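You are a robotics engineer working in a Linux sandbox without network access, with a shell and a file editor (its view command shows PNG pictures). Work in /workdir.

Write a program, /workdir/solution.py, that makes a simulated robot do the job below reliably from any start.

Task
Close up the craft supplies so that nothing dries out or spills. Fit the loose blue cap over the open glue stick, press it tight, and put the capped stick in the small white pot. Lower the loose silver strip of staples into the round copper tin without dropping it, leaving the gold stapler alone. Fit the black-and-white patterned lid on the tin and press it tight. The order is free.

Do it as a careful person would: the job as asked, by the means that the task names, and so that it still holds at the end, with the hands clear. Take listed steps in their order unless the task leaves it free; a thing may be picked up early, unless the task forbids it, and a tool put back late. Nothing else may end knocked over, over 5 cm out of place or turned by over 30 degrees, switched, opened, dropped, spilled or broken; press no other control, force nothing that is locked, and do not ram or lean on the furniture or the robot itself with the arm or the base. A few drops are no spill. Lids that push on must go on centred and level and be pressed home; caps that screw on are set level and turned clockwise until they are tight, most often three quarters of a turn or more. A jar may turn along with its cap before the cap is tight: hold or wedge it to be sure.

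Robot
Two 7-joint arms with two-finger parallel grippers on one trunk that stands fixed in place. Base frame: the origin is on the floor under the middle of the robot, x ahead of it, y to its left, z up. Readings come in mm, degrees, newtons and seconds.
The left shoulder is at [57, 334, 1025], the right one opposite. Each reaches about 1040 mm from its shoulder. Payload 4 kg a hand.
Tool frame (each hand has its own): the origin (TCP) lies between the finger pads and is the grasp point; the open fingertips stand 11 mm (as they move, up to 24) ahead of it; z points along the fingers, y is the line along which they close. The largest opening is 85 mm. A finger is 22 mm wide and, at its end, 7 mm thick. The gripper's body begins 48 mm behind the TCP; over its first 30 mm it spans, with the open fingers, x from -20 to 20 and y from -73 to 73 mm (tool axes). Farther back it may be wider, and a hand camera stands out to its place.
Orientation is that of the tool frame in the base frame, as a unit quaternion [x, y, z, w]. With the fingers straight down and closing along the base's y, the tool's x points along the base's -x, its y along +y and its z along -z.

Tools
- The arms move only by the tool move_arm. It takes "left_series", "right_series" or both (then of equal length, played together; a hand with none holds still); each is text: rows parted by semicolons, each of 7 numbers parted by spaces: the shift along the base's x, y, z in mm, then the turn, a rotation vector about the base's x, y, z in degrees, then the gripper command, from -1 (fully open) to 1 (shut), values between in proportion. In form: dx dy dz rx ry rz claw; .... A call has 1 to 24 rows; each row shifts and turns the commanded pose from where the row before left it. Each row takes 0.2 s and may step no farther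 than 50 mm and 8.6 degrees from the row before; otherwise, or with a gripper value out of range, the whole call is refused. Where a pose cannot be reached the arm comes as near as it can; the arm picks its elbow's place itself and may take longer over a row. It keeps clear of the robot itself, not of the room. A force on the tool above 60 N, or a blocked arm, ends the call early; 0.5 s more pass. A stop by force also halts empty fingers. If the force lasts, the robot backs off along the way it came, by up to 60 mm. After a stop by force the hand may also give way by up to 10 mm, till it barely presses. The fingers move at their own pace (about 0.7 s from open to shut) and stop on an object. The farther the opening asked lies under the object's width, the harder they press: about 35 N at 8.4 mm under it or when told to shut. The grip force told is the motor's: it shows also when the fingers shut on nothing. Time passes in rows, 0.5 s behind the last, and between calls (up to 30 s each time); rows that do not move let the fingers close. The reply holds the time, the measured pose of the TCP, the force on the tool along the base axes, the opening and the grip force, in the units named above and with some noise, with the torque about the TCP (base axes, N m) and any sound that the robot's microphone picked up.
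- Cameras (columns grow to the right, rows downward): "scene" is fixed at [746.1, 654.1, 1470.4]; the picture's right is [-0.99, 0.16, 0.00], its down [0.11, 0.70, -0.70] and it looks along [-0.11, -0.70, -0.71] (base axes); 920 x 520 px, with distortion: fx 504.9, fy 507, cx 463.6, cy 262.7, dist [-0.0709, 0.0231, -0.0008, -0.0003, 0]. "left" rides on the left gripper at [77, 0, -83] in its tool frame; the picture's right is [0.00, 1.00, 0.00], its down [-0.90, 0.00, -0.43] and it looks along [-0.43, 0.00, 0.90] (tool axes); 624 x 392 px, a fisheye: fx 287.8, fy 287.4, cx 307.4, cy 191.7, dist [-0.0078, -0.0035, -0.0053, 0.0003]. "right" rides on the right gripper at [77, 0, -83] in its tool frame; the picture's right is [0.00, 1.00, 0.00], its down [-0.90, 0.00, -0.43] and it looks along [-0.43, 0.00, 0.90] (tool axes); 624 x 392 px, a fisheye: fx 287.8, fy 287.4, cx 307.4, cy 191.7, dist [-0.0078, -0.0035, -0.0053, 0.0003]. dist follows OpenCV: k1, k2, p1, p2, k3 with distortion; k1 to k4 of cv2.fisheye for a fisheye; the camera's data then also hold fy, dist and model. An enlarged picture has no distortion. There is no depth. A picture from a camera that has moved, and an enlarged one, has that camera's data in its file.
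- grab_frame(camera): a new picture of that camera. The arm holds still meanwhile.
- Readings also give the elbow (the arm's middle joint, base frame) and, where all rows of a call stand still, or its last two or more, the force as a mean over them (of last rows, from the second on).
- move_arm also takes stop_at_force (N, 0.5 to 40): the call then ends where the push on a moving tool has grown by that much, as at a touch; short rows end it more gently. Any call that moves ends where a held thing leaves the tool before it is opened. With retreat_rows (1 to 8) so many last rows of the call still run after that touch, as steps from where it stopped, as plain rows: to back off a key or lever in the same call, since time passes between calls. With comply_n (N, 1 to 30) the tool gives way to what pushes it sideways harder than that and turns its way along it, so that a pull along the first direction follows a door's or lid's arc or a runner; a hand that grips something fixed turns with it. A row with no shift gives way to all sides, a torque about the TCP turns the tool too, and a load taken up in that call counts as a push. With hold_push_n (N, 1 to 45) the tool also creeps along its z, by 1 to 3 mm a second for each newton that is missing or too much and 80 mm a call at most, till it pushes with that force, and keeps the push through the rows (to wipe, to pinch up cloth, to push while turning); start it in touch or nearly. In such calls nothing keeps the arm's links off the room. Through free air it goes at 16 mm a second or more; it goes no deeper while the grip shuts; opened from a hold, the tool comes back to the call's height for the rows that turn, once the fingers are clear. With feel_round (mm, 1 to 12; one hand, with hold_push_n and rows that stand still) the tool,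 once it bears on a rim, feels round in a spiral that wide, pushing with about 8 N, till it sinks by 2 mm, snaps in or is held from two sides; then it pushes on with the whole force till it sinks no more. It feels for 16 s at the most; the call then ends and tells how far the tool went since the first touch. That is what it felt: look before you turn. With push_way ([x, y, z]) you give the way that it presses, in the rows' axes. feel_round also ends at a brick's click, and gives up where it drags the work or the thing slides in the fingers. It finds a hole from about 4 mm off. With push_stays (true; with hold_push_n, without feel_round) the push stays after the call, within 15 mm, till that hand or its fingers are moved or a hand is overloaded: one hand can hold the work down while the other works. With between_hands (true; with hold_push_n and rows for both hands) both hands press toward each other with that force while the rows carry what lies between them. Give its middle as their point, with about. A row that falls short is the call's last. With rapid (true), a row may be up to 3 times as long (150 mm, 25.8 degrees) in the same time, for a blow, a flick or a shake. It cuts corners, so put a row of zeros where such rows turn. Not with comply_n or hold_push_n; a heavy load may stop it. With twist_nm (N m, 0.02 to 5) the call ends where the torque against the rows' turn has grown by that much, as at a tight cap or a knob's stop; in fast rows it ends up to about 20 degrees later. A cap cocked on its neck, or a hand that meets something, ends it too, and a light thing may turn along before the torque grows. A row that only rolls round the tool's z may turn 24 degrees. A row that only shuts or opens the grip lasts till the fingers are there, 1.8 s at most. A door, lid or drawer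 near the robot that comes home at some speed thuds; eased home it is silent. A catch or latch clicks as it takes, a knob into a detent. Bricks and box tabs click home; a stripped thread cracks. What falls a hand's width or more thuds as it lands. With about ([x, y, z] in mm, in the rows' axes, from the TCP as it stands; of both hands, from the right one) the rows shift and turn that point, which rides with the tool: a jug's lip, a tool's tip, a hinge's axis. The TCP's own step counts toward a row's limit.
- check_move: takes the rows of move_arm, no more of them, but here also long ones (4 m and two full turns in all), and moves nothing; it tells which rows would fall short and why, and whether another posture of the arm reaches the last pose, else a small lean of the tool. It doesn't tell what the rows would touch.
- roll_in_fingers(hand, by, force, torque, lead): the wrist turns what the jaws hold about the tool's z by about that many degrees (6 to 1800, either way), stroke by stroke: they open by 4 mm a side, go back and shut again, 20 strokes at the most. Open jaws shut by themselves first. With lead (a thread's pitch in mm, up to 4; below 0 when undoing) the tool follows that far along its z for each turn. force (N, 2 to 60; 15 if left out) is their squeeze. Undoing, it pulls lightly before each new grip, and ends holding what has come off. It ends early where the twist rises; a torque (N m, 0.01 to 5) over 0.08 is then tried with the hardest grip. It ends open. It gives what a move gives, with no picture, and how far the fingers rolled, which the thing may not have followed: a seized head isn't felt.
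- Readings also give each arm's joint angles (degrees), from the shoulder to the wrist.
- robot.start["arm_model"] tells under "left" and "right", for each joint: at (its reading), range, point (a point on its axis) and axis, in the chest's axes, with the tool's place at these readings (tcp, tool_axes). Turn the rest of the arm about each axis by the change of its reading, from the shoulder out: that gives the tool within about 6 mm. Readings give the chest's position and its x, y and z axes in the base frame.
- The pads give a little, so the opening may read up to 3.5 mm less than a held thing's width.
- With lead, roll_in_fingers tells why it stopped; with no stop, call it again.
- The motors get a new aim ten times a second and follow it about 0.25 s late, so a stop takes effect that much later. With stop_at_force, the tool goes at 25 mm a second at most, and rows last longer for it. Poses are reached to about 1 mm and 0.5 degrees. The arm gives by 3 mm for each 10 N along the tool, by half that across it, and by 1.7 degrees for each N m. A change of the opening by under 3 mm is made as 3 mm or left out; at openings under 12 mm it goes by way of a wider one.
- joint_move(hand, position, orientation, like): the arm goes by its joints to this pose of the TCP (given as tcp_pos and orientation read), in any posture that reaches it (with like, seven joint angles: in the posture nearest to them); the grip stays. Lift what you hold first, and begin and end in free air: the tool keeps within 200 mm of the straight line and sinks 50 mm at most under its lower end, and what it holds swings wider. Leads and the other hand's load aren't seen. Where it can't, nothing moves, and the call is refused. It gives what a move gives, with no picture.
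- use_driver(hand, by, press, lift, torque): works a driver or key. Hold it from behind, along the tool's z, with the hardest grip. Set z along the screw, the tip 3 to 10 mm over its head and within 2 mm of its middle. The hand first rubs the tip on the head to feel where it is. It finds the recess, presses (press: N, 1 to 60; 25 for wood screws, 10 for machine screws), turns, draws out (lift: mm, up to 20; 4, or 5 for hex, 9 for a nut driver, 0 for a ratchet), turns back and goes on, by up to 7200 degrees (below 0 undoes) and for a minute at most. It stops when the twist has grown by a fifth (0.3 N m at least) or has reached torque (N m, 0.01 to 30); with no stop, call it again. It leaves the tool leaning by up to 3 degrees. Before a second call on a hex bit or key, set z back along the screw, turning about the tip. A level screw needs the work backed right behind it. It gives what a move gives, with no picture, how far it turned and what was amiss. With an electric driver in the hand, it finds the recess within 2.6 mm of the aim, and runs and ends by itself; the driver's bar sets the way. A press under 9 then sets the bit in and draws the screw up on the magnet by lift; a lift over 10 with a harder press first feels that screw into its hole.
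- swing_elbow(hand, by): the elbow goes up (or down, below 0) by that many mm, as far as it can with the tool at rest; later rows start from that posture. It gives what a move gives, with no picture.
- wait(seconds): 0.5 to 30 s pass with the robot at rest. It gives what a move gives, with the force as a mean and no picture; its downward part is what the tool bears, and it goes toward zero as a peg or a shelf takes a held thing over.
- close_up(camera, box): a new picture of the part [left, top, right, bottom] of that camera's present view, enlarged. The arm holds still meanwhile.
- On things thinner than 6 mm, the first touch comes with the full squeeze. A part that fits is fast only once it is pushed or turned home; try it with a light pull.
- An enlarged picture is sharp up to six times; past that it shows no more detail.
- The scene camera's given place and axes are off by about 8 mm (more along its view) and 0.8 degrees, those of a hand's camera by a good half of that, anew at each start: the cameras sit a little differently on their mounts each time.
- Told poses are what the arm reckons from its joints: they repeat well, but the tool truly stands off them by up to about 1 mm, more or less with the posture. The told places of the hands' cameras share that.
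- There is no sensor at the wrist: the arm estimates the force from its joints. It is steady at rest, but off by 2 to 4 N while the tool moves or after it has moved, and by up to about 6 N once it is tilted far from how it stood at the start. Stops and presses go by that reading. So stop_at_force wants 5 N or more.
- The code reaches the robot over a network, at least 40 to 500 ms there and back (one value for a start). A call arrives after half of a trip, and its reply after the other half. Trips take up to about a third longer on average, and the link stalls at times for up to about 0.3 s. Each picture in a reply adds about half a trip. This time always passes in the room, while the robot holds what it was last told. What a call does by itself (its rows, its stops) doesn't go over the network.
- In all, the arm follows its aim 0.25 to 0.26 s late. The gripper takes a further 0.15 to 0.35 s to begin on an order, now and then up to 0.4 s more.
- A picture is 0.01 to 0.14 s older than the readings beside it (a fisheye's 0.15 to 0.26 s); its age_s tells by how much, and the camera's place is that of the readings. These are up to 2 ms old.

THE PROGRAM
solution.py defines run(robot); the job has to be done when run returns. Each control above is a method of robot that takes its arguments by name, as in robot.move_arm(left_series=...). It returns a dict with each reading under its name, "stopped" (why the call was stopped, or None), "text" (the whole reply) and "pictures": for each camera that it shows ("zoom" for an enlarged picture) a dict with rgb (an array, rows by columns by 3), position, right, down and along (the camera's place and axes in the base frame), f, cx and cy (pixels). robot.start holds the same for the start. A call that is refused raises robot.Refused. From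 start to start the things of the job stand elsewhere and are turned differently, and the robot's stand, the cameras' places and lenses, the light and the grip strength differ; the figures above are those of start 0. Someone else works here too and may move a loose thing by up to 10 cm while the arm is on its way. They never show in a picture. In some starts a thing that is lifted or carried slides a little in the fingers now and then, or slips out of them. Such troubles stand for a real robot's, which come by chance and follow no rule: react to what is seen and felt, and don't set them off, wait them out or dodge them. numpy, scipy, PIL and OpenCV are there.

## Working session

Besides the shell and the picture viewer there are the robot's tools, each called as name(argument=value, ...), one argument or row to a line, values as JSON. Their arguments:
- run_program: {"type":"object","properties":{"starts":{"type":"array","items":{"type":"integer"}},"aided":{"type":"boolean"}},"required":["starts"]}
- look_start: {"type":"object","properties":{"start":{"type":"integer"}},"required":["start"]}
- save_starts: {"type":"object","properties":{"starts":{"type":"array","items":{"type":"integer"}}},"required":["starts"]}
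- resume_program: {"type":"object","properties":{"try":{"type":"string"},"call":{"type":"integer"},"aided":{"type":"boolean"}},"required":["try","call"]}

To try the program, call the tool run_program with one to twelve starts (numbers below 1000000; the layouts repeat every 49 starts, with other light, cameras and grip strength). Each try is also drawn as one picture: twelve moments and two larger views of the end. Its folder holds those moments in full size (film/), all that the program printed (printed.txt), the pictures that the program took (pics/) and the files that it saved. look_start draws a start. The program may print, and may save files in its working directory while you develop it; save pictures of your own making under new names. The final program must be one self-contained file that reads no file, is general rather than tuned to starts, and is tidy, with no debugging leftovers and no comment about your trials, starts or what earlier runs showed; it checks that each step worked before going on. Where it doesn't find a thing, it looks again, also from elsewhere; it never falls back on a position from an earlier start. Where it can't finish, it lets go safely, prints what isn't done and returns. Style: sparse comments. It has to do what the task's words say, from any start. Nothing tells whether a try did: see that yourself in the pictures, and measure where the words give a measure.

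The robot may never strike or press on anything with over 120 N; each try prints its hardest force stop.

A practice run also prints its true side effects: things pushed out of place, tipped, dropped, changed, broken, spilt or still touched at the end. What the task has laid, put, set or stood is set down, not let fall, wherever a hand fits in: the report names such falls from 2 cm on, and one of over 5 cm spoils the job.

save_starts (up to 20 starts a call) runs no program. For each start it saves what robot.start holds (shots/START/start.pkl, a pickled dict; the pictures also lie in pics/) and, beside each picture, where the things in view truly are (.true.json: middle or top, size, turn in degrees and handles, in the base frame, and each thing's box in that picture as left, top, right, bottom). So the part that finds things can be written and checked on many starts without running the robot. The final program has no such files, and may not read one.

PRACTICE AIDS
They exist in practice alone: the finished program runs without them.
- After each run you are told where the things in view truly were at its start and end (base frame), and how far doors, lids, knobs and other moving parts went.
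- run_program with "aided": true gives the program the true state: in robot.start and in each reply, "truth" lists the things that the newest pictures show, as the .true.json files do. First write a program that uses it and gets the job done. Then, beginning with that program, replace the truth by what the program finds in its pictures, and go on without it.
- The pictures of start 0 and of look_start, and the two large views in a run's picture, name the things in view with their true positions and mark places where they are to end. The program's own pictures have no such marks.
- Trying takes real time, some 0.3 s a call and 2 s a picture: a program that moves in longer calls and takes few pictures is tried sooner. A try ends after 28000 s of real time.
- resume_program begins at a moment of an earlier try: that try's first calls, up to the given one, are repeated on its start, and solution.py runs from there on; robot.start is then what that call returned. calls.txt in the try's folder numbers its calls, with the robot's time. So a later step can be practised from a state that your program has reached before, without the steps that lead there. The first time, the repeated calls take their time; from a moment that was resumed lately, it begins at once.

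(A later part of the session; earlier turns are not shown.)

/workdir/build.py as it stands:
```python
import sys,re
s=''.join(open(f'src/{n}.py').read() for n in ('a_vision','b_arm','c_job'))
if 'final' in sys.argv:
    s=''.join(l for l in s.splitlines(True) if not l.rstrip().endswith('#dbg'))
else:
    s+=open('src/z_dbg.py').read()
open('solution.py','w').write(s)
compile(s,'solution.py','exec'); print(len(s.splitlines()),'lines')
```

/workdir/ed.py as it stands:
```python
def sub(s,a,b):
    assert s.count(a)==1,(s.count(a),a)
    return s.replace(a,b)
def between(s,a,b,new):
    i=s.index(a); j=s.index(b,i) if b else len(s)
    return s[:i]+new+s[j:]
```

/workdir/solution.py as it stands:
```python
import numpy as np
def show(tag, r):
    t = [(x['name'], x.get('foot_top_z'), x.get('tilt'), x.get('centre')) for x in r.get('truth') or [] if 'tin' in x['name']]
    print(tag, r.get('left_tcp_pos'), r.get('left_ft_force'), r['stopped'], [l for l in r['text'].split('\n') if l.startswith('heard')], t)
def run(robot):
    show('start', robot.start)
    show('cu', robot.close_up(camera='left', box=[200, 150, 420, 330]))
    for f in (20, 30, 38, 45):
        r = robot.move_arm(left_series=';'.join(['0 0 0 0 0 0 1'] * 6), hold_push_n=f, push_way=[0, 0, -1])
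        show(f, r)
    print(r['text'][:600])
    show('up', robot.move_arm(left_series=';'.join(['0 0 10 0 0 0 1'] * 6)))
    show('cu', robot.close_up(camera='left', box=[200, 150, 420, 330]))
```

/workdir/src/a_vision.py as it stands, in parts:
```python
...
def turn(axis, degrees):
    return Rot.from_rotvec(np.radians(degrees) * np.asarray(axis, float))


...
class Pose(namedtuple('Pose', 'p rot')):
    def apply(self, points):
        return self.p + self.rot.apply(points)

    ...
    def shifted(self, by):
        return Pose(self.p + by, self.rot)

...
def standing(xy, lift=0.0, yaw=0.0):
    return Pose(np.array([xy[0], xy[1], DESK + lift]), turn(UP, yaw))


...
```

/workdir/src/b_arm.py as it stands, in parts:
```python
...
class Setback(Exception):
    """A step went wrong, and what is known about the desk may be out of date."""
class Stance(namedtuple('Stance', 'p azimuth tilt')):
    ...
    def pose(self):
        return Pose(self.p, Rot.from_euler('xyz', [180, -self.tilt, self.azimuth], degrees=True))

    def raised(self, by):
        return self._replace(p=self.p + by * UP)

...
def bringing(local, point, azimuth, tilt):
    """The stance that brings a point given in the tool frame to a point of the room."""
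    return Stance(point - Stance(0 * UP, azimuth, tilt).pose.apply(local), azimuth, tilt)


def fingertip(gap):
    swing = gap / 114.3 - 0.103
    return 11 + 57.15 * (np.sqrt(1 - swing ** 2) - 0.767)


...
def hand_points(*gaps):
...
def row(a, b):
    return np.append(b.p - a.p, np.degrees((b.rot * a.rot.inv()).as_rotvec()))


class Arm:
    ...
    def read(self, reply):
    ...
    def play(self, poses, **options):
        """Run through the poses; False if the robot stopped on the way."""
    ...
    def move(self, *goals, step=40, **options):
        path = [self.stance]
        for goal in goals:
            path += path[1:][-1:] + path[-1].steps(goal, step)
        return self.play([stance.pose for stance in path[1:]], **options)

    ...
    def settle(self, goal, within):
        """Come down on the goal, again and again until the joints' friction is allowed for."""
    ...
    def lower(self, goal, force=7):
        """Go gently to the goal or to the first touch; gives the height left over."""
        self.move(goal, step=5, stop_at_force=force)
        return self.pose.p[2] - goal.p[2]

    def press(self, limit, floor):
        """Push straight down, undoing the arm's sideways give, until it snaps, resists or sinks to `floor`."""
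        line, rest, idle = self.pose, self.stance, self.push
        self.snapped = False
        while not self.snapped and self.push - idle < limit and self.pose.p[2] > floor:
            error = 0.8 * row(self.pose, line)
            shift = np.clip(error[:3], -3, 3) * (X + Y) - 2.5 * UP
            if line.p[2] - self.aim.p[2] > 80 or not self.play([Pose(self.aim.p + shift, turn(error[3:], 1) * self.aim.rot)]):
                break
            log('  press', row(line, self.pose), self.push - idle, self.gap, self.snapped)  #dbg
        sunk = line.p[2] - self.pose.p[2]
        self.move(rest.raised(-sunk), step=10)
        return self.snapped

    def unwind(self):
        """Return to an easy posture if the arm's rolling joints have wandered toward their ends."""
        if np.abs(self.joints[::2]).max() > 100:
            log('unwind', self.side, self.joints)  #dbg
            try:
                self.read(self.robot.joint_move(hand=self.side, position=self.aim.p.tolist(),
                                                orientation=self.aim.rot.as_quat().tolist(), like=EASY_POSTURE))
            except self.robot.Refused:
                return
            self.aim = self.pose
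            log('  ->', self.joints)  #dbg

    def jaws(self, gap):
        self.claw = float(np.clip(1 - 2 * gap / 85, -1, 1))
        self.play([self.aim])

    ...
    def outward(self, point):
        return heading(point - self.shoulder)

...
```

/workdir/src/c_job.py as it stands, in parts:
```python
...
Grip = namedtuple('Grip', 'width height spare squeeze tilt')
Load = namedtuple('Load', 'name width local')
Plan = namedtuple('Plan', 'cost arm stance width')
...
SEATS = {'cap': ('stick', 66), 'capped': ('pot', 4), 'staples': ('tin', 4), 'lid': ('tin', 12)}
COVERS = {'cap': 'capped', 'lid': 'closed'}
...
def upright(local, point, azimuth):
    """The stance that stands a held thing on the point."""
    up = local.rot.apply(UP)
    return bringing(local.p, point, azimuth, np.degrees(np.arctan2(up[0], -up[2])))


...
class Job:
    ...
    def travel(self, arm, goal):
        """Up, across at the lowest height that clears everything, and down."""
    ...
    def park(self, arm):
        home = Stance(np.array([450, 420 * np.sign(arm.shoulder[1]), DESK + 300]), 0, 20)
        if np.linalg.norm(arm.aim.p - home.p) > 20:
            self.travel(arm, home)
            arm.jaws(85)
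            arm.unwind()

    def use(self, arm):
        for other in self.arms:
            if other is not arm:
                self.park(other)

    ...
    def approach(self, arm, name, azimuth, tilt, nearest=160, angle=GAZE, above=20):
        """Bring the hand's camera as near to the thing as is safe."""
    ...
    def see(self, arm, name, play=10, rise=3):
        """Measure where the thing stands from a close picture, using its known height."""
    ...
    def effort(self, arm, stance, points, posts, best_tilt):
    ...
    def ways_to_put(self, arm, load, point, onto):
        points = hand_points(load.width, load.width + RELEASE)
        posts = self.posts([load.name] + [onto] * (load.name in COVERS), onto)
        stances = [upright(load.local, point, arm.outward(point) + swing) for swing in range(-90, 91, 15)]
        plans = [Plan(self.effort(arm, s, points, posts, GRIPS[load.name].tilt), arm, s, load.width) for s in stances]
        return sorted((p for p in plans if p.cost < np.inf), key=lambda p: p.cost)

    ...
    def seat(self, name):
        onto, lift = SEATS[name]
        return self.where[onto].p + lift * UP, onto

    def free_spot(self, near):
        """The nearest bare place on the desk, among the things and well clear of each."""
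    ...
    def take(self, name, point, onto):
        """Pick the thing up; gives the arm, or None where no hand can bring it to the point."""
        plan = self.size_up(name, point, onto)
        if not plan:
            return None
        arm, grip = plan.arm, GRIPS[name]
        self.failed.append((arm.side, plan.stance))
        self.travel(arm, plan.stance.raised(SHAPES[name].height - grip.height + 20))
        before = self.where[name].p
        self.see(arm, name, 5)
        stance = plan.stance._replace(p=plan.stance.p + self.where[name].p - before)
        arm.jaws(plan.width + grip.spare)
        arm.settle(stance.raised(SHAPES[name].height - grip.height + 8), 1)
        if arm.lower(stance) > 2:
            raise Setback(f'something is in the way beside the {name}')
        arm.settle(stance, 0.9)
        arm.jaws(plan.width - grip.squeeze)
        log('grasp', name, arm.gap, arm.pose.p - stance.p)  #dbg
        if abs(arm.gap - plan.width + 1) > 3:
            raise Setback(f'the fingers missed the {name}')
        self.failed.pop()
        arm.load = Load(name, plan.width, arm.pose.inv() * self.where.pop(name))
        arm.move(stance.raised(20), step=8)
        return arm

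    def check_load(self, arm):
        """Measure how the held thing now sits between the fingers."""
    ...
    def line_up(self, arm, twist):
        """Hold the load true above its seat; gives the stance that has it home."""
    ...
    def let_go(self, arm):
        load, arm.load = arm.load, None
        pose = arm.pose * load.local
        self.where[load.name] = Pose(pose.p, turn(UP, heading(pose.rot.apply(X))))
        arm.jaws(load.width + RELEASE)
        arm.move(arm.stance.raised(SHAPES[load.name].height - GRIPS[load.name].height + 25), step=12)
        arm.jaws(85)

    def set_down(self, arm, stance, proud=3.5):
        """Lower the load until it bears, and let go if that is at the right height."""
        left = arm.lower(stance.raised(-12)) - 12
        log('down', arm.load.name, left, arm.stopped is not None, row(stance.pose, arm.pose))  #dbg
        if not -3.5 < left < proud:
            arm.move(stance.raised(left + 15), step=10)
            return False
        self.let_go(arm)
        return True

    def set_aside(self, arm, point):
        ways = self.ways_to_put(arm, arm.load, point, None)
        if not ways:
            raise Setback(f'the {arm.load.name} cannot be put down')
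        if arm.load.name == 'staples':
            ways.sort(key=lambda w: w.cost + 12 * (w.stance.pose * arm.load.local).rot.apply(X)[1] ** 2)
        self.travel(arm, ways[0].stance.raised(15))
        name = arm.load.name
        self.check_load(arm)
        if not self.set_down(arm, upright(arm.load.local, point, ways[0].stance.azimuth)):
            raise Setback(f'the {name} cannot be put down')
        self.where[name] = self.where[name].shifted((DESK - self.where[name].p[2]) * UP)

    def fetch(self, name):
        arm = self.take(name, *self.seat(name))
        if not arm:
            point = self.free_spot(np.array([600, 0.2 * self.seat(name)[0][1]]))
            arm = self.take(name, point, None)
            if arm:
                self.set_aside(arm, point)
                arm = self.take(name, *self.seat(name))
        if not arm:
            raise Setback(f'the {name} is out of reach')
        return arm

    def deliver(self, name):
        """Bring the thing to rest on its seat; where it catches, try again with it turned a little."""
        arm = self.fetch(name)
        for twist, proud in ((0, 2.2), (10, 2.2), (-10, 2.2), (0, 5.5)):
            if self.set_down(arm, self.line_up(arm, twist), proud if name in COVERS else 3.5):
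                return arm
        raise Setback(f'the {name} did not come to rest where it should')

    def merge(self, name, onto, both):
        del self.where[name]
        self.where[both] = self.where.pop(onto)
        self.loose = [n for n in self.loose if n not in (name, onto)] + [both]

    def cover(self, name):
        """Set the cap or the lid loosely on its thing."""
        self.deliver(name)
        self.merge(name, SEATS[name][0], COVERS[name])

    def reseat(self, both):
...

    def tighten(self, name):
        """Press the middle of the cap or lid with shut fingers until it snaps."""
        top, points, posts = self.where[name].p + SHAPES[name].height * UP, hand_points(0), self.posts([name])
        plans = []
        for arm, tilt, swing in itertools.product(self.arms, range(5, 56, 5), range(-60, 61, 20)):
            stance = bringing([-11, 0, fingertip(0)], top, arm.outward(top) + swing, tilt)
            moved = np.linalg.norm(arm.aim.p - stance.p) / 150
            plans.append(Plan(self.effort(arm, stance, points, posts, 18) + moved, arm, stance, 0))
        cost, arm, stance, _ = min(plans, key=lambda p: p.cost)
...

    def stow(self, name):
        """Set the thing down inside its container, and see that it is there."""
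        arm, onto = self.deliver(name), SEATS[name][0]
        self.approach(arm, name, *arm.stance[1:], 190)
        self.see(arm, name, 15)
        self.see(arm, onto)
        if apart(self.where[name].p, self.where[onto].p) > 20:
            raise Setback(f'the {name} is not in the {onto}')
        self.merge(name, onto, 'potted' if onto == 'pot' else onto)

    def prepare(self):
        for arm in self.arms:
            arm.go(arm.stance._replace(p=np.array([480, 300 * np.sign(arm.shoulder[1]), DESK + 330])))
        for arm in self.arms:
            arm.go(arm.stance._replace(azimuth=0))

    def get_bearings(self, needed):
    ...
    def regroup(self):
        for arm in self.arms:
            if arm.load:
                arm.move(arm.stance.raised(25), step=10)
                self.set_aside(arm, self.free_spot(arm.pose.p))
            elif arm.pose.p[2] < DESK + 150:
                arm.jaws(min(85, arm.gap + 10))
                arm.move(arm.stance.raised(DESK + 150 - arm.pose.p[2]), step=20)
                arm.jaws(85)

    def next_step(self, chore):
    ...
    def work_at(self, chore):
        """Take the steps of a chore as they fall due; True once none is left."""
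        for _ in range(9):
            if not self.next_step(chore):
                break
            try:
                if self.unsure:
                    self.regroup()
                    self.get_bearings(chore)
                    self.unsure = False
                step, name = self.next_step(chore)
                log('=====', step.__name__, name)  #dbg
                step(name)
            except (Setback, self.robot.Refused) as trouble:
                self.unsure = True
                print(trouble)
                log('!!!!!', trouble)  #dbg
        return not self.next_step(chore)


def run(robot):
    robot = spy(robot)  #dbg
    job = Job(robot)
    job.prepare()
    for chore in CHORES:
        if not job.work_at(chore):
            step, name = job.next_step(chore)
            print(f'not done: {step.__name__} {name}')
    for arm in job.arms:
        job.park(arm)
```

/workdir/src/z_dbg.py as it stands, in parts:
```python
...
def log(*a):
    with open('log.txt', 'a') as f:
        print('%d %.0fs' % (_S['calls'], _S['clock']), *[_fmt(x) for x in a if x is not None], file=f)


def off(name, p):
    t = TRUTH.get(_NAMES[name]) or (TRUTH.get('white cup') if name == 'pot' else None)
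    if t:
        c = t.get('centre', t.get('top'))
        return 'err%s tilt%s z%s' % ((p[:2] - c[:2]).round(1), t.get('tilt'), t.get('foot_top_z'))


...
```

resume_program(
  try="025_start24",
  call=284,
  aided=true,
)

```text
start 24: the program ran to its end; ended at 480 s after 7 calls; force stops 0; side effects: none; picture: runs/027_start24/film.png
truly, at the start (base frame, mm): glue stick middle [631.0, -284.0, 790.0], turned 2.0 degrees; white cup top [805.0, 146.0, 754.0], turned 102.0 degrees; staple strip middle [630.0, 172.0, 753.0], turned 179.0 degrees; copper tin top [838.0, 250.0, 751.0], turned -163.0 degrees; round copper tin middle [838.0, 250.0, 758.0], turned -163.0 degrees
truly, at the end (base frame, mm): glue stick middle [804.0, 148.0, 794.0], turned 34.0 degrees; white cup top [805.0, 146.0, 754.0], turned 102.0 degrees; copper tin top [853.0, 243.0, 751.0], turned -164.0 degrees; patterned tin lid middle [853.0, 243.0, 765.0], turned -108.0 degrees; glue cap middle [804.0, 148.0, 833.0], turned -54.0 degrees; small white pot middle [805.0, 146.0, 785.0], turned 102.0 degrees; curl of backing paper middle [966.0, 162.0, 753.0], its own corners [[995.0, 172.0, 750.0], [947.0, 135.0, 750.0], [947.0, 135.0, 756.0], [995.0, 172.0, 756.0]], 77% lying open; pen cap middle [899.0, 440.0, 756.0], turned -88.0 degrees; bead page marker middle [992.0, 79.0, 755.0], turned to 0.4 degrees (shut -100.0, open 100.0); bead page marker middle [993.0, 62.0, 755.0], turned to 0.4 degrees (shut -100.0, open 100.0); torn length of washi tape middle [1074.0, 106.0, 767.0], its own corners [[1081.0, 136.0, 755.0], [1099.0, 115.0, 755.0], [1098.0, 115.0, 778.0], [1081.0, 136.0, 778.0]], 19% lying open; vintage label tape roll middle [1076.0,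 108.0, 767.0], turned -88.0 degrees; black journal pen middle [897.0, 494.0, 755.0], turned -88.0 degrees; wide lime tape roll middle [1081.0, 391.0, 766.0], turned 67.0 degrees; squared page middle [1105.0, 129.0, 754.0], turned to 180.0 degrees (shut 0.0, open 180.0); journal front cover middle [1105.0, 130.0, 752.0], turned to 180.0 degrees (shut 0.0, open 180.0)
truly, parts that move: bead page marker turns from -100 (shut) to 100 (open) degrees: 0.4 at the start, 0.4 to 0.4 on the way, 0.4 at the end; bead page marker turns from -100 (shut) to 100 (open) degrees: 0.4 at the start, 0.4 to 0.4 on the way, 0.4 at the end; journal front cover turns from 0 (shut) to 180 (open) degrees: 180 at the start, 180 to 180 on the way, 180 at the end; squared page turns from 0 (shut) to 180 (open) degrees: 180 at the start, 180 to 180 on the way, 180 at the end
start [842.6, 244.2, 797.1] [1.7, -0.7, 2.8] stopped in row 4 (left hand): the force on the tool changed by as much as was asked; the commanded pose now lies on the row's line, as far along as the tool got [] [('patterned tin lid', [762.0, 771.0], 0, [844.0, 244.0, 766.0])]
cu None None None [] [('copper tin', None, None, None), ('patterned tin lid', [762.0, 771.0], 0, [844.0, 244.0, 766.0])]
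20 [844.5, 243.7, 796.1] [-4.5, 0.0, 19.6] None [] [('copper tin', None, None, None), ('patterned tin lid', [761.0, 771.0], 0, [846.0, 243.0, 766.0])]
30 [846.0, 243.5, 794.9] [-6.7, 0.2, 29.6] None ['heard: snap'] [('copper tin', None, None, None), ('patterned tin lid', [760.0, 769.0], 0, [848.0, 243.0, 765.0])]
38 [847.6, 243.3, 794.8] [-6.5, -0.6, 36.8] None [] [('copper tin', None, None, None), ('patterned tin lid', [760.0, 769.0], 0, [850.0, 243.0, 765.0])]
45 [850.5, 243.2, 795.9] [-0.3, -1.0, 3.7] stopped in row 6 (left hand): the arm was blocked; the commanded pose is now the measured one [] [('copper tin', None, None, None), ('patterned tin lid', [761.0, 770.0], 0, [853.0, 243.0, 765.0])]
clock: 477.3
left_tcp_pos: [850.5, 243.2, 795.9]
left_orientation: [0.947, -0.22, 0.231, 0.05]
left_ft_force: [-0.3, -1.0, 3.7]
left_mean force: [-8.98, -0.1, 43.0]
left_ft_torque: [0.09, 0.13, 0.0]
left_finger_gap: 0.0
left_gripper_force: 15.9
left_joint angles: [-12.7, 71.6, -45.9, 50.2, 44.1, 45.1, 4.3]
left_elbow: [446.0, 424.0, 1162.0]
right_tcp_pos: [450.2, -420.4, 1049.7]
right_orientation: [0.985, 0.0, 0.173, 0.0]
right_ft_force: [1.3, -0.7, -1.1]
right_mean force: [1.52, -1.31, -0.7]
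right_ft_torque: [0.06, 0.09, 0.16]
right_finger_gap: 85.1
right_gripper_force: 0.2
right_joint angles
up [850.9, 242.9, 853.5] [0.4, -0.7, 0.3] None [] [('copper tin', None, None, None), ('patterned tin lid', [761.0, 770.0], 0, [853.0, 243.0, 765.0])]
cu None None None [] [('copper tin', None, None, None), ('patterned tin lid', [761.0, 770.0], 0, [853.0, 243.0, 765.0])]
```

```bash
cd /workdir && cp tmp/solution_025.py solution.py && for d in runs/024_* runs/025_*; do grep -h -A1 "pitch" $d/log.txt | grep -v "^--" | paste - - | awk -v d=${d:5} '{print d, $0}' | sed 's/  */ /g' | cut -c1-170; done | head -40
```

```text
024_start15 233 314s pitch 0.93 [ 0. -0.77 -0. ]	233 314s held lid 0.93 [0.07 1.17 0.26 0. 0. 0. ] err[0.1 0.6] tilt0 z[779.0, 789.0]
024_start16 276 387s pitch 0.92 [-0. -0.23 0. ]	276 387s held lid 0.92 [-0.51 -1.14 -0.2 0. 0. 0. ] err[-0. -1.2] tilt0 z[781.0, 790.0]
024_start16 290 405s pitch 0.91 [0.39 1.28 0.06]	290 405s held lid 0.92 [-0.65 0.07 -0.9 0. 0. 0. ] err[-0.8 -1.8] tilt1 z[779.0, 789.0]
024_start2 267 333s pitch 0.90 [-0.21 0. -0.03]	267 333s held lid 0.89 [0.6 1.01 0.25 0. 0. 0. ] err[ 0.3 -0.5] tilt1 z[781.0, 791.0]
024_start2 280 347s pitch 0.92 [-0.21 0.22 -0.03]	280 347s held lid 0.91 [-0.17 0.01 0.09 0. 0. 0. ] err[-0. -0.6] tilt1 z[779.0, 789.0]
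024_start2 293 361s pitch 0.90 [ 0. 0.84 -0. ]	293 361s held lid 0.90 [-0.13 0.33 -0.5 0. 0. 0. ] err[-0.1 0.3] tilt1 z[779.0, 789.0]
024_start4 268 358s pitch 0.93 [-0.38 0.22 -0.07]	268 358s held lid 0.93 [0.87 0.23 0.47 0. 0. 0. ] err[ 0.9 -0.6] tilt1 z[780.0, 790.0]
024_start6 235 318s pitch 0.94 [ 0.9 -0.22 0.16]	235 318s held lid 0.92 [-0.1 0.5 -0.14 0. 0. 0. ] err[0.1 0.6] tilt0 z[780.0, 790.0]
024_start6 248 334s pitch 0.94 [ 0.7 -0.22 0.12]	248 334s held lid 0.93 [ 0.43 -0.1 0.15 0. 0. 0. ] err[ 0.9 -0.4] tilt0 z[780.0, 789.0]
024_start8 244 353s pitch 0.88 [1.29 0.22 0.22]	244 353s held lid 0.88 [ 0.16 -1.58 0.21 0. 0. 0. ] err[-0. -2.1] tilt0 z[781.0, 790.0]
024_start8 257 370s pitch 0.89 [0.91 0. 0.16]	257 370s held lid 0.89 [-0.17 -0.38 -0.06 0. 0. 0. ] err[ 0.6 -1.6] tilt0 z[779.0, 788.0]
025_start10 242 317s pitch 0.91 [ 0.22 -0.23 0.04]	242 317s held lid 0.91 [-0.22 -1.75 0.12 0. 0. 0. ] err[ 0.6 -0.6] tilt0 z[780.0, 789.0]
025_start11 242 329s pitch 0.92 [ 0.37 -0.18 0.11]	242 329s held lid 0.91 [-0.52 0.61 -0.42 0. 0. 0. ] err[-1. 0.2] tilt0 z[780.0, 790.0]
025_start12 276 350s pitch 0.91 [ 0.33 -0. 0.06]	276 350s held lid 0.86 [-0.03 2.09 -0.28 0. 0. 0. ] err[-0.4 0.8] tilt0 z[781.0, 790.0]
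025_start12 310 386s pitch 0.90 [-0.17 0. -0.03]	310 386s held lid 0.89 [-0.4 0.7 -0.14 0. 0. 0. ] err[-0.6 1.6] tilt1 z[765.0, 775.0]
025_start12 316 393s pitch 0.89 [-0.17 0. -0.03]	316 393s held lid 0.90 [-0. -0.47 -0.23 0. 0. 0. ] err[-0.9 1.2] tilt1 z[764.0, 775.0]
025_start12 322 399s pitch 0.89 [-0.38 0. -0.07]	322 399s held lid 0.89 [-0.29 -0.07 0.38 0. 0. 0. ] err[-0.6 1.9] tilt0 z[765.0, 775.0]
025_start12 328 406s pitch 0.90 [-0.21 -0. -0.04]	328 406s held lid 0.90 [0.21 0.24 0.1 0. 0. 0. ] err[-1. 2.1] tilt1 z[764.0, 775.0]
025_start12 334 412s pitch 0.88 [-0.38 -0.22 -0.07]	334 412s held lid 0.89 [ 0.11 0.08 -0.06 0. 0. 0. ] err[-0.4 1.2] tilt1 z[764.0, 775.0]
025_start12 340 419s pitch 0.91 [-0.21 0. -0.04]	340 419s held lid 0.91 [ 0.13 -0.08 0.14 0. 0. 0. ] err[-0.9 1.8] tilt1 z[765.0, 775.0]
025_start13 241 320s pitch 0.86 [-0.21 0. -0.04]	241 320s held lid 0.86 [-0.11 0.07 -0.34 0. 0. 0. ] err[ 0.9 -0.5] tilt0 z[781.0, 790.0]
025_start17 247 340s pitch 0.89 [ 0.22 -0.23 0.04]	247 340s held lid 0.89 [ 2.39 -0.21 0.44 0. 0. 0. ] err[ 1.6 -0.8] tilt0 z[781.0, 790.0]
025_start18 238 316s pitch 0.93 [ 1.74 -0.41 0.31]	238 316s held lid 0.91 [ 0.44 -0.65 0.12 0. 0. 0. ] err[ 0.8 -1.2] tilt1 z[781.0, 791.0]
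025_start18 251 332s pitch 0.95 [1.4 0.23 0.25]	251 332s held lid 0.94 [-0.18 -0.35 0.11 0. 0. 0. ] err[ 0.8 -1. ] tilt1 z[779.0, 790.0]
025_start19 239 293s pitch 0.93 [0.2 0. 0.04]	239 293s held lid 0.92 [0.82 0.6 1.59 0. 0. 0. ] err[0.3 1. ] tilt0 z[780.0, 789.0]
025_start20 245 290s pitch 0.89 [-0. 0.24 0. ]	245 290s held lid 0.87 [1.21 1.68 0.01 0. 0. 0. ] err[1.1 0.8] tilt1 z[779.0, 789.0]
025_start21 239 281s pitch 0.92 [0.54 0.23 0.09]	239 281s held lid 0.92 [-0.69 -1.47 -0.18 0. 0. 0. ] err[-1.1 -1.5] tilt0 z[779.0, 788.0]
025_start22 244 388s pitch 0.89 [0.57 0. 0.1 ]	244 388s held lid 0.89 [-0.17 0.83 -0.24 0. 0. 0. ] err[0.2 0.2] tilt0 z[780.0, 789.0]
025_start22 258 410s pitch 0.63 [-0.84 -0. -0.15]	258 410s held lid 0.62 [2.87 0.76 1.16 0. 0. 0. ] err[2.7 0.5] tilt6 z[776.0, 794.0]
025_start23 239 296s pitch 0.90 [ 0.74 -0. 0.13]	239 296s held lid 0.90 [ 0.71 -0.69 0.53 0. 0. 0. ] err[-1.3 -0.3] tilt0 z[781.0, 790.0]
025_start23 252 310s pitch 0.95 [0.77 1.94 0.11]	252 310s held lid 0.90 [-0.96 0.68 -1.91 0. 0. 0. ] err[-2. -0.] tilt2 z[778.0, 790.0]
025_start24 239 398s pitch 0.88 [ 1.08 -0.32 0.51]	239 398s held lid 0.89 [-0.65 -1.21 -0.38 0. 0. 0. ] err[-1.2 -1.1] tilt0 z[780.0, 790.0]
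025_start24 252 419s pitch 0.91 [0.96 4.8 0.32]	252 419s held lid 0.77 [ 0.25 0.3 -1.03 0. 0. 0. ] err[-1.1 -0.5] tilt6 z[776.0, 793.0]
```

```bash
cd /workdir && cat ed.py && cp -r src tmp/src_025 && python3 - <<'E'
from ed import *
s=open('src/b_arm.py').read()
s=between(s,"    def press(self, limit, floor):","    def unwind(self):",'''    def press(self, floor):
        """Push straight down, undoing the arm's sideways give, until a snap is heard; then lift off."""
        line, rest = self.pose, self.stance
        while not self.snapped and self.pose.p[2] > floor and line.p[2] - self.aim.p[2] < 31:
            error = 0.8 * row(self.pose, line)
            shift = np.clip(error[:3], -3, 3) * (X + Y) - 2.5 * UP
            if not self.play([Pose(self.aim.p + shift, turn(error[3:], 1) * self.aim.rot)]):
                break
            log('  press', row(line, self.pose), self.push, self.gap, self.snapped)  #dbg
        if not self.snapped and self.pose.p[2] > floor:
            self.play([self.aim] * 4, hold_push_n=40, push_way=[0, 0, -1])
            log('  hold', row(line, self.pose), self.push, self.gap, self.snapped)  #dbg
        self.move(rest, rest.raised(25), step=10)
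        self.aim = self.pose

''')
open('src/b_arm.py','w').write(s)

s=open('src/c_job.py').read()
s=sub(s,"Load = namedtuple('Load', 'name width local')","Load = namedtuple('Load', 'name width local origin', defaults=[None])")
s=sub(s,"        arm.load = Load(name, plan.width, arm.pose.inv() * self.where.pop(name))\n",
"        pose = self.where.pop(name)\n        arm.load = Load(name, plan.width, arm.pose.inv() * pose, pose.p)\n")
s=between(s,"    def set_down(self, arm, stance, proud=3.5):","    def fetch(self, name):",'''    def set_down(self, arm, stance, proud=3.5):
        """Lower the load until it bears, and let go if that is at the right height."""
        left = arm.lower(stance.raised(-12)) - 12
        log('down', arm.load.name, left, arm.stopped is not None, row(stance.pose, arm.pose))  #dbg
        if -4 < left < proud:
            self.let_go(arm)
        else:
            arm.move(stance.raised(max(left, 0) + 15), step=10)
        return not arm.load

    def set_aside(self, arm, point, proud=3.5):
        name, ways = arm.load.name, self.ways_to_put(arm, arm.load, point, None)
        if not ways:
            return False
        if name == 'staples':
            ways.sort(key=lambda w: w.cost + 12 * (w.stance.pose * arm.load.local).rot.apply(X)[1] ** 2)
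        self.travel(arm, ways[0].stance.raised(20))
        self.check_load(arm)
        if self.set_down(arm, upright(arm.load.local, point, ways[0].stance.azimuth), proud):
            self.where[name] = self.where[name].shifted((point[2] - self.where[name].p[2]) * UP)
        return not arm.load

    def unload(self, arm):
        """Put the load back where it came from, else on a free place, else wherever it bears."""
        name, origin = arm.load.name, arm.load.origin
        arm.move(arm.stance.raised(25), step=10)
        if origin[2] > DESK + 5 and name in COVERS:
            onto = SEATS[name][0]
            self.where.pop(onto)
            if self.set_aside(arm, origin, 6):
                self.where[onto] = standing(origin)
                return self.merge(name, onto, COVERS[name])
        if not (self.set_aside(arm, origin) or self.set_aside(arm, self.free_spot(arm.pose.p), 90)):
            raise Setback(f'the {name} cannot be put down')

''')
s=sub(s,"""            if arm:
                self.set_aside(arm, point)
                arm = self.take(name, *self.seat(name))
""","""            if arm and not self.set_aside(arm, point):
                raise Setback(f'the {name} cannot be put down')
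            arm = arm and self.take(name, *self.seat(name))
""")
s=between(s,"    def deliver(self, name):","    def merge(self",'''    def deliver(self, name):
        """Bring the thing to rest on its seat; where it catches, line it up anew."""
        arm = self.fetch(name)
        for twist in (0, 10, -10):
            if self.set_down(arm, self.line_up(arm, twist), 6 if name == 'lid' else 4):
                return arm
        raise Setback(f'the {name} did not come to rest where it should')

''')
s=sub(s,'''        self.deliver(name)
        self.merge(name, SEATS[name][0], COVERS[name])
''','''        for arm in self.arms:
            arm.snapped = False
        self.deliver(name)
        self.merge(name, SEATS[name][0], COVERS[name])
''')
s=between(s,"    def tighten(self, name):","    def stow(self, name):",'''    def press_home(self, name):
        """Press the middle of the cap or lid with shut fingers; gives the height at which it was touched."""
        top, points, posts = self.where[name].p + SHAPES[name].height * UP, hand_points(0), self.posts([name])
        plans = []
        for arm, tilt, swing in itertools.product(self.arms, range(5, 56, 5), range(-60, 61, 20)):
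            stance = bringing([-11, 0, fingertip(0)], top, arm.outward(top) + swing, tilt)
            moved = np.linalg.norm(arm.aim.p - stance.p) / 150
            plans.append(Plan(self.effort(arm, stance, points, posts, 18) + moved, arm, stance, 0))
        cost, arm, stance, _ = min(plans, key=lambda p: p.cost)
        if cost == np.inf:
            raise Setback(f'the {name} is out of reach')
        self.use(arm)
        self.failed.append((arm.side, stance))
        self.approach(arm, name, stance.azimuth, stance.tilt)
        self.see(arm, name)
        stance = stance._replace(p=stance.p + (self.where[name].p - top) * (X + Y))
        arm.jaws(0)
        self.travel(arm, stance.raised(20))
        arm.settle(stance.raised(8), 0.8)
        touch = arm.lower(stance.raised(-10), 5) - 10
        log('touch', name, touch, arm.push, stance)  #dbg
        if touch < -4:
            raise Setback(f'the fingers missed the {name}')
        arm.press(stance.p[2] - 5)
        log('pressed', name, arm.snapped, arm.pose.p - stance.p)  #dbg
        arm.jaws(85)
        self.failed.pop()
        return touch

    def tighten(self, name):
        for _ in range(3):
            touch = self.press_home(name)
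            if any(arm.snapped for arm in self.arms):
                return self.tight.append(name)
        self.proud[name] = touch

''')
s=sub(s,'''                arm.move(arm.stance.raised(25), step=10)
                self.set_aside(arm, self.free_spot(arm.pose.p))
''','''                self.unload(arm)
''')
s=sub(s,'''    for arm in job.arms:
        job.park(arm)''','''    job.withdraw()''')
s=sub(s,'''        return not self.next_step(chore)

''','''        return not self.next_step(chore)

    def withdraw(self):
        """End with empty hands, clear of everything."""
        for _ in range(3):
            try:
                self.regroup()
                for arm in self.arms:
                    self.park(arm)
                return
            except (Setback, self.robot.Refused) as trouble:
                print(trouble)

''')
open('src/c_job.py','w').write(s)
E
python3 build.py
```

```text
def sub(s,a,b):
    assert s.count(a)==1,(s.count(a),a)
    return s.replace(a,b)
def between(s,a,b,new):
    i=s.index(a); j=s.index(b,i) if b else len(s)
    return s[:i]+new+s[j:]
1209 lines
```

```bash
cd /workdir && sed -i 's/            self.where.pop(onto)\n            if/X/; s/^            self.where.pop(onto)$/            self.where.pop(onto, None)/' src/c_job.py && python3 build.py && grep -n "pop(onto" src/c_job.py
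```

```text
1209 lines
409:            self.where.pop(onto, None)
438:        self.where[both] = self.where.pop(onto)
```

run_program(
  starts=[12,18,22,23,24,11,25,26,27,28,30,31],
  aided=true,
)

```text
start 12: the program ran to its end; ended at 334 s after 265 calls; force stops 0; side effects: none; picture: runs/028_start12/film.png
truly, at the start (base frame, mm): glue stick middle [598.0, 82.0, 790.0], turned -4.0 degrees; white cup top [650.0, -52.0, 754.0], turned 95.0 degrees; staple strip middle [634.0, 200.0, 753.0], turned 4.0 degrees; copper tin top [621.0, 471.0, 751.0], turned -120.0 degrees; round copper tin middle [621.0, 471.0, 758.0], turned -120.0 degrees; small white pot middle [650.0, -52.0, 785.0], turned 95.0 degrees; patterned tin lid middle [610.0, 264.0, 754.0], turned -90.0 degrees
truly, at the end (base frame, mm): glue stick middle [649.0, -53.0, 794.0], turned -12.0 degrees; white cup top [650.0, -52.0, 754.0], turned 95.0 degrees; staple strip middle [622.0, 470.0, 757.0], turned 15.0 degrees; copper tin top [622.0, 471.0, 751.0], turned -119.0 degrees; round copper tin middle [622.0, 471.0, 758.0], turned -119.0 degrees; patterned tin lid middle [622.0, 471.0, 765.0], turned -71.0 degrees
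truly, parts that move: bead page marker turns from -100 (shut) to 100 (open) degrees: 0.4 at the start, 0.4 to 0.4 on the way, 0.4 at the end; bead page marker turns from -100 (shut) to 100 (open) degrees: 0.4 at the start, 0.4 to 0.4 on the way, 0.4 at the end

start 18: the program ran to its end; ended at 346 s after 255 calls; force stops 0; side effects: none; picture: runs/028_start18/film.png
truly, at the start (base frame, mm): glue stick middle [710.0, -83.0, 790.0], turned -86.0 degrees; white cup top [634.0, -105.0, 754.0], turned -113.0 degrees; staple strip middle [586.0, 269.0, 753.0], turned 170.0 degrees; copper tin top [682.0, 292.0, 751.0], turned 101.0 degrees; round copper tin middle [682.0, 292.0, 758.0], turned 101.0 degrees; small white pot middle [634.0, -105.0, 785.0], turned -113.0 degrees; patterned tin lid middle [610.0, 147.0, 754.0], turned -90.0 degrees; glue cap middle [730.0, -140.0, 764.0], turned -90.0 degrees
truly, at the end (base frame, mm): glue stick middle [634.0, -105.0, 794.0], turned -85.0 degrees; white cup top [634.0, -105.0, 754.0], turned -113.0 degrees; staple strip middle [685.0, 291.0, 757.0], turned 174.0 degrees; copper tin top [685.0, 291.0, 751.0], turned 98.0 degrees; round copper tin middle [685.0, 291.0, 758.0], turned 98.0 degrees; patterned tin lid middle [685.0, 291.0, 765.0], turned -75.0 degrees; glue cap middle [634.0, -105.0, 833.0], turned -160.0 degrees
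truly, parts that move: bead page marker turns from -100 (shut) to 100 (open) degrees: 0.4 at the start, 0.4 to 0.4 on the way, 0.4 at the end; bead page marker turns from -100 (shut) to 100 (open) degrees: 0.4 at the start, 0.4 to 0.4 on the way, 0.4 at the end; bead page marker turns from -100 (shut) to 100 (open) degrees: 0.4 at the start, 0.4 to 0.4 on the way, 0.4 at the end; journal front cover turns from 0 (shut) to 180 (open) degrees: 180 at the start, 180 to 180 on the way, 180 at the end

start 22: the program ran to its end; ended at 431 s after 267 calls; force stops 0; side effects: none; picture: runs/028_start22/film.png
truly, at the start (base frame, mm): glue stick middle [584.0, -42.0, 790.0], turned 24.0 degrees; white cup top [611.0, 112.0, 754.0], turned -41.0 degrees; staple strip middle [754.0, 94.0, 753.0], turned 149.0 degrees; copper tin top [683.0, 496.0, 751.0], turned -48.0 degrees; round copper tin middle [683.0, 496.0, 758.0], turned -48.0 degrees; patterned tin lid middle [610.0, 308.0, 754.0], turned -90.0 degrees; small white pot middle [611.0, 112.0, 785.0], turned -41.0 degrees
truly, at the end (base frame, mm): glue stick middle [610.0, 112.0, 794.0], turned 38.0 degrees; white cup top [611.0, 112.0, 754.0], turned -41.0 degrees; copper tin top [685.0, 496.0, 751.0], turned -49.0 degrees; round copper tin middle [685.0, 496.0, 758.0], turned -49.0 degrees; patterned tin lid middle [685.0, 496.0, 765.0], turned -73.0 degrees; glue cap middle [610.0, 112.0, 833.0], turned -59.0 degrees; small white pot middle [611.0, 112.0, 785.0], turned -41.0 degrees
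truly, parts that move: bead page marker turns from -100 (shut) to 100 (open) degrees: 0.4 at the start, 0.4 to 0.4 on the way, 0.4 at the end; bead page marker turns from -100 (shut) to 100 (open) degrees: 0.4 at the start, 0.4 to 0.4 on the way, 0.4 at the end; bead page marker turns from -100 (shut) to 100 (open) degrees: 0.4 at the start, 0.4 to 0.4 on the way, 0.4 at the end; squared page turns from 0 (shut) to 180 (open) degrees: 180 at the start, 180 to 180 on the way, 180 at the end

start 23: the program ran to its end; ended at 348 s after 269 calls; force stops 0; side effects: none; picture: runs/028_start23/film.png
truly, at the start (base frame, mm): glue stick middle [713.0, -358.0, 790.0], turned 26.0 degrees; white cup top [782.0, 133.0, 754.0], turned 101.0 degrees; staple strip middle [608.0, -175.0, 753.0], turned -2.0 degrees; copper tin top [746.0, 283.0, 751.0], turned 140.0 degrees; round copper tin middle [746.0, 283.0, 758.0], turned 140.0 degrees; glue cap middle [730.0, -240.0, 764.0], turned -90.0 degrees
truly, at the end (base frame, mm): glue stick middle [782.0, 133.0, 794.0], turned 61.0 degrees; white cup top [782.0, 133.0, 754.0], turned 101.0 degrees; staple strip middle [747.0, 282.0, 757.0], turned -5.0 degrees; copper tin top [747.0, 282.0, 751.0], turned 139.0 degrees; round copper tin middle [747.0, 282.0, 758.0], turned 139.0 degrees; patterned tin lid middle [747.0, 282.0, 765.0], turned -72.0 degrees
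truly, parts that move: bead page marker turns from -100 (shut) to 100 (open) degrees: 0.4 at the start, 0.4 to 0.4 on the way, 0.4 at the end; bead page marker turns from -100 (shut) to 100 (open) degrees: 0.4 at the start, 0.4 to 0.4 on the way, 0.4 at the end; squared page turns from 0 (shut) to 180 (open) degrees: 180 at the start, 180 to 180 on the way, 180 at the end; journal front cover turns from 0 (shut) to 180 (open) degrees: 180 at the start, 180 to 180 on the way, 180 at the end; bead page marker turns from -100 (shut) to 100 (open) degrees: 0.4 at the start, 0.4 to 0.4 on the way, 0.4 at the end

start 24: the program ran to its end; ended at 443 s after 262 calls; force stops 0; side effects: none; picture: runs/028_start24/film.png
truly, at the start (base frame, mm): glue stick middle [631.0, -284.0, 790.0], turned 2.0 degrees; white cup top [805.0, 146.0, 754.0], turned 102.0 degrees; staple strip middle [630.0, 172.0, 753.0], turned 179.0 degrees; copper tin top [838.0, 250.0, 751.0], turned -163.0 degrees; round copper tin middle [838.0, 250.0, 758.0], turned -163.0 degrees
truly, at the end (base frame, mm): glue stick middle [805.0, 148.0, 794.0], turned 34.0 degrees; white cup top [805.0, 146.0, 754.0], turned 102.0 degrees; staple strip middle [840.0, 246.0, 757.0], turned 160.0 degrees; copper tin top [841.0, 247.0, 751.0], turned -163.0 degrees; round copper tin middle [841.0, 247.0, 758.0], turned -163.0 degrees
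truly, parts that move: bead page marker turns from -100 (shut) to 100 (open) degrees: 0.4 at the start, 0.4 to 0.4 on the way, 0.4 at the end; bead page marker turns from -100 (shut) to 100 (open) degrees: 0.4 at the start, 0.4 to 0.4 on the way, 0.4 at the end; squared page turns from 0 (shut) to 180 (open) degrees: 180 at the start, 180 to 180 on the way, 180 at the end; journal front cover turns from 0 (shut) to 180 (open) degrees: 180 at the start, 180 to 180 on the way, 180 at the end

start 11: the program ran to its end; ended at 363 s after 258 calls; force stops 0; side effects: none; picture: runs/028_start11/film.png
truly, at the start (base frame, mm): glue stick middle [693.0, -99.0, 790.0], turned 83.0 degrees; white cup top [646.0, 157.0, 754.0], turned -115.0 degrees; staple strip middle [752.0, 386.0, 753.0], turned -133.0 degrees; copper tin top [783.0, 263.0, 751.0], turned 68.0 degrees; round copper tin middle [783.0, 263.0, 758.0], turned 68.0 degrees; patterned tin lid middle [660.0, 275.0, 754.0], turned -90.0 degrees; small white pot middle [646.0, 157.0, 785.0], turned -115.0 degrees
truly, at the end (base frame, mm): glue stick middle [647.0, 156.0, 794.0], turned 103.0 degrees; white cup top [646.0, 157.0, 754.0], turned -115.0 degrees; staple strip middle [783.0, 263.0, 757.0], turned 176.0 degrees; copper tin top [783.0, 262.0, 751.0], turned 68.0 degrees; round copper tin middle [783.0, 262.0, 758.0], turned 68.0 degrees; glue cap middle [647.0, 156.0, 833.0], turned -64.0 degrees; small white pot middle [646.0, 157.0, 785.0], turned -115.0 degrees
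truly, parts that move: bead page marker turns from -100 (shut) to 100 (open) degrees: 0.4 at the start, 0.4 to 0.4 on the way, 0.4 at the end; bead page marker turns from -100 (shut) to 100 (open) degrees: 0.4 at the start, 0.4 to 0.4 on the way, 0.4 at the end; bead page marker turns from -100 (shut) to 100 (open) degrees: 0.4 at the start, 0.4 to 0.4 on the way, 0.4 at the end; journal front cover turns from 0 (shut) to 180 (open) degrees: 180 at the start, 180 to 180 on the way, 180 at the end; squared page turns from 0 (shut) to 180 (open) degrees: 180 at the start, 180 to 180 on the way, 180 at the end

start 25: the program ran to its end; ended at 329 s after 268 calls; force stops 0; side effects: none; picture: runs/028_start25/film.png
truly, at the start (base frame, mm): glue stick middle [870.0, -69.0, 790.0], turned 39.0 degrees; white cup top [803.0, 63.0, 754.0], turned 152.0 degrees; staple strip middle [854.0, 316.0, 753.0], turned -167.0 degrees; copper tin top [875.0, 213.0, 751.0], turned 132.0 degrees; round copper tin middle [875.0, 213.0, 758.0], turned 132.0 degrees; patterned tin lid middle [710.0, 273.0, 754.0], turned -90.0 degrees
truly, at the end (base frame, mm): glue stick middle [802.0, 62.0, 794.0], turned 50.0 degrees; white cup top [803.0, 63.0, 754.0], turned 152.0 degrees; staple strip middle [875.0, 212.0, 757.0], turned 172.0 degrees; copper tin top [875.0, 212.0, 751.0], turned 132.0 degrees; round copper tin middle [875.0, 212.0, 758.0], turned 132.0 degrees
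truly, parts that move: bead page marker turns from -100 (shut) to 100 (open) degrees: 0.4 at the start, 0.4 to 0.4 on the way, 0.4 at the end; bead page marker turns from -100 (shut) to 100 (open) degrees: 0.4 at the start, 0.4 to 0.4 on the way, 0.4 at the end; bead page marker turns from -100 (shut) to 100 (open) degrees: 0.4 at the start, 0.4 to 0.4 on the way, 0.4 at the end; squared page turns from 0 (shut) to 180 (open) degrees: 180 at the start, 180 to 180 on the way, 180 at the end

start 26: the program ran to its end; ended at 410 s after 294 calls; force stops 0; side effects: none; picture: runs/028_start26/film.png
truly, at the start (base frame, mm): glue stick middle [740.0, -397.0, 790.0], turned -14.0 degrees; white cup top [683.0, -118.0, 754.0], turned 61.0 degrees; staple strip middle [857.0, -43.0, 753.0], turned -103.0 degrees; copper tin top [723.0, 96.0, 751.0], turned -130.0 degrees; round copper tin middle [723.0, 96.0, 758.0], turned -130.0 degrees; small white pot middle [683.0, -118.0, 785.0], turned 61.0 degrees; patterned tin lid middle [660.0, -19.0, 754.0], turned -90.0 degrees; glue cap middle [780.0, -190.0, 764.0], turned -90.0 degrees
truly, at the end (base frame, mm): glue stick middle [682.0, -118.0, 794.0], turned 12.0 degrees; white cup top [683.0, -118.0, 754.0], turned 61.0 degrees; staple strip middle [726.0, 96.0, 757.0], turned -148.0 degrees; copper tin top [726.0, 97.0, 751.0], turned -129.0 degrees; round copper tin middle [726.0, 97.0, 758.0], turned -129.0 degrees; glue cap middle [682.0, -118.0, 833.0], turned -81.0 degrees
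truly, parts that move: bead page marker turns from -100 (shut) to 100 (open) degrees: 0.4 at the start, 0.4 to 0.4 on the way, 0.4 at the end; bead page marker turns from -100 (shut) to 100 (open) degrees: 0.4 at the start, 0.4 to 0.4 on the way, 0.4 at the end; squared page turns from 0 (shut) to 180 (open) degrees: 180 at the start, 180 to 180 on the way, 180 at the end

start 27: the program ran to its end; ended at 418 s after 283 calls; force stops 0; side effects: none; picture: runs/028_start27/film.png
truly, at the start (base frame, mm): glue stick middle [691.0, -290.0, 790.0], turned 114.0 degrees; staple strip middle [650.0, 140.0, 753.0], turned 78.0 degrees; copper tin top [615.0, -70.0, 751.0], turned 26.0 degrees; round copper tin middle [615.0, -70.0, 758.0], turned 26.0 degrees; patterned tin lid middle [610.0, 58.0, 754.0], turned -90.0 degrees; glue cap middle [730.0, -240.0, 764.0], turned -90.0 degrees; small white pot middle [720.0, -47.0, 785.0], turned 57.0 degrees
truly, at the end (base frame, mm): glue stick middle [721.0, -49.0, 794.0], turned 134.0 degrees; white cup top [720.0, -47.0, 754.0], turned 57.0 degrees; staple strip middle [613.0, -75.0, 757.0], turned 27.0 degrees; copper tin top [613.0, -75.0, 751.0], turned 27.0 degrees; round copper tin middle [613.0, -75.0, 758.0], turned 27.0 degrees
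truly, parts that move: squared page turns from 0 (shut) to 180 (open) degrees: 180 at the start, 180 to 180 on the way, 180 at the end; journal front cover turns from 0 (shut) to 180 (open) degrees: 180 at the start, 180 to 180 on the way, 180 at the end; bead page marker turns from -100 (shut) to 100 (open) degrees: 0.4 at the start, 0.4 to 0.4 on the way, 0.4 at the end; bead page marker turns from -100 (shut) to 100 (open) degrees: 0.4 at the start, 0.4 to 0.4 on the way, 0.4 at the end; checked page turns from 0 (shut) to 180 (open) degrees: -0 at the start, -0 to -0 on the way, -0 at the end; bead page marker turns from -100 (shut) to 100 (open) degrees: 0.4 at the start, 0.4 to 0.4 on the way, 0.4 at the end; tea-stained page turns from 0 (shut) to 180 (open) degrees: -0 at the start, -0 to -0 on the way, -0 at the end

start 28: the program ran to its end; ended at 460 s after 344 calls; force stops 0; side effects: white cup tipped; white cup was pushed out of place; picture: runs/028_start28/film.png
truly, at the start (base frame, mm): glue stick middle [656.0, -312.0, 790.0], turned 37.0 degrees; white cup top [785.0, -90.0, 754.0], turned -85.0 degrees; staple strip middle [707.0, -92.0, 753.0], turned 99.0 degrees; copper tin top [671.0, 249.0, 751.0], turned 141.0 degrees; round copper tin middle [671.0, 249.0, 758.0], turned 141.0 degrees; patterned tin lid middle [660.0, 75.0, 754.0], turned -90.0 degrees; glue cap middle [780.0, -190.0, 764.0], turned -90.0 degrees; small white pot middle [785.0, -90.0, 785.0], turned -85.0 degrees
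truly, at the end (base frame, mm): glue stick middle [696.0, -48.0, 765.0], turned 55.0 degrees; white cup top [766.0, -111.0, 782.0], turned -143.0 degrees; staple strip middle [671.0, 248.0, 757.0], turned 173.0 degrees; copper tin top [672.0, 248.0, 751.0], turned 141.0 degrees; round copper tin middle [672.0, 248.0, 758.0], turned 141.0 degrees; patterned tin lid middle [672.0, 248.0, 765.0], turned -74.0 degrees
truly, parts that move: bead page marker turns from -100 (shut) to 100 (open) degrees: 0.4 at the start, 0.4 to 0.4 on the way, 0.4 at the end; bead page marker turns from -100 (shut) to 100 (open) degrees: 0.4 at the start, 0.4 to 0.4 on the way, 0.4 at the end
the fingers missed the staples
the fingers missed the staples

start 30: the program ran to its end; ended at 395 s after 274 calls; force stops 0; side effects: none; picture: runs/028_start30/film.png
truly, at the start (base frame, mm): glue stick middle [820.0, -19.0, 790.0], turned -134.0 degrees; staple strip middle [786.0, 93.0, 753.0], turned -161.0 degrees; copper tin top [776.0, 158.0, 751.0], turned -99.0 degrees; round copper tin middle [776.0, 158.0, 758.0], turned -99.0 degrees; small white pot middle [657.0, 41.0, 785.0], turned -62.0 degrees; patterned tin lid middle [660.0, 277.0, 754.0], turned -90.0 degrees
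truly, at the end (base frame, mm): glue stick middle [655.0, 42.0, 794.0], turned -124.0 degrees; white cup top [657.0, 41.0, 754.0], turned -62.0 degrees; staple strip middle [777.0, 160.0, 757.0], turned 167.0 degrees; copper tin top [777.0, 158.0, 751.0], turned -98.0 degrees; round copper tin middle [777.0, 158.0, 758.0], turned -98.0 degrees
truly, parts that move: bead page marker turns from -100 (shut) to 100 (open) degrees: 0.4 at the start, 0.4 to 0.4 on the way, 0.4 at the end; bead page marker turns from -100 (shut) to 100 (open) degrees: 0.4 at the start, 0.4 to 0.4 on the way, 0.4 at the end; checked page turns from 0 (shut) to 180 (open) degrees: -0 at the start, -0 to -0 on the way, -0 at the end; tea-stained page turns from 0 (shut) to 180 (open) degrees: -0 at the start, -0 to -0 on the way, -0 at the end; blue page turns from 0 (shut) to 180 (open) degrees: -0 at the start, -0 to -0 on the way, -0 at the end; squared page turns from 0 (shut) to 180 (open) degrees: 180 at the start, 180 to 180 on the way, 180 at the end; journal front cover turns from 0 (shut) to 180 (open) degrees: 180 at the start, 180 to 180 on the way, 180 at the end

start 31: the program ran to its end; ended at 336 s after 265 calls; force stops 0; side effects: none; picture: runs/028_start31/film.png
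truly, at the start (base frame, mm): glue stick middle [635.0, 124.0, 790.0], turned 86.0 degrees; white cup top [841.0, 103.0, 754.0], turned 35.0 degrees; staple strip middle [748.0, -23.0, 753.0], turned 141.0 degrees; copper tin top [842.0, 208.0, 751.0], turned -7.0 degrees; round copper tin middle [842.0, 208.0, 758.0], turned -7.0 degrees
truly, at the end (base frame, mm): glue stick middle [840.0, 103.0, 794.0], turned 90.0 degrees; white cup top [841.0, 103.0, 754.0], turned 35.0 degrees; copper tin top [842.0, 206.0, 751.0], turned -6.0 degrees; round copper tin middle [842.0, 206.0, 758.0], turned -6.0 degrees
truly, parts that move: bead page marker turns from -100 (shut) to 100 (open) degrees: 0.4 at the start, 0.4 to 0.4 on the way, 0.4 at the end; bead page marker turns from -100 (shut) to 100 (open) degrees: 0.4 at the start, 0.4 to 0.4 on the way, 0.4 at the end; squared page turns from 0 (shut) to 180 (open) degrees: 180 at the start, 180 to 180 on the way, 180 at the end; journal front cover turns from 0 (shut) to 180 (open) degrees: 180 at the start, 180 to 180 on the way, 180 at the end
```

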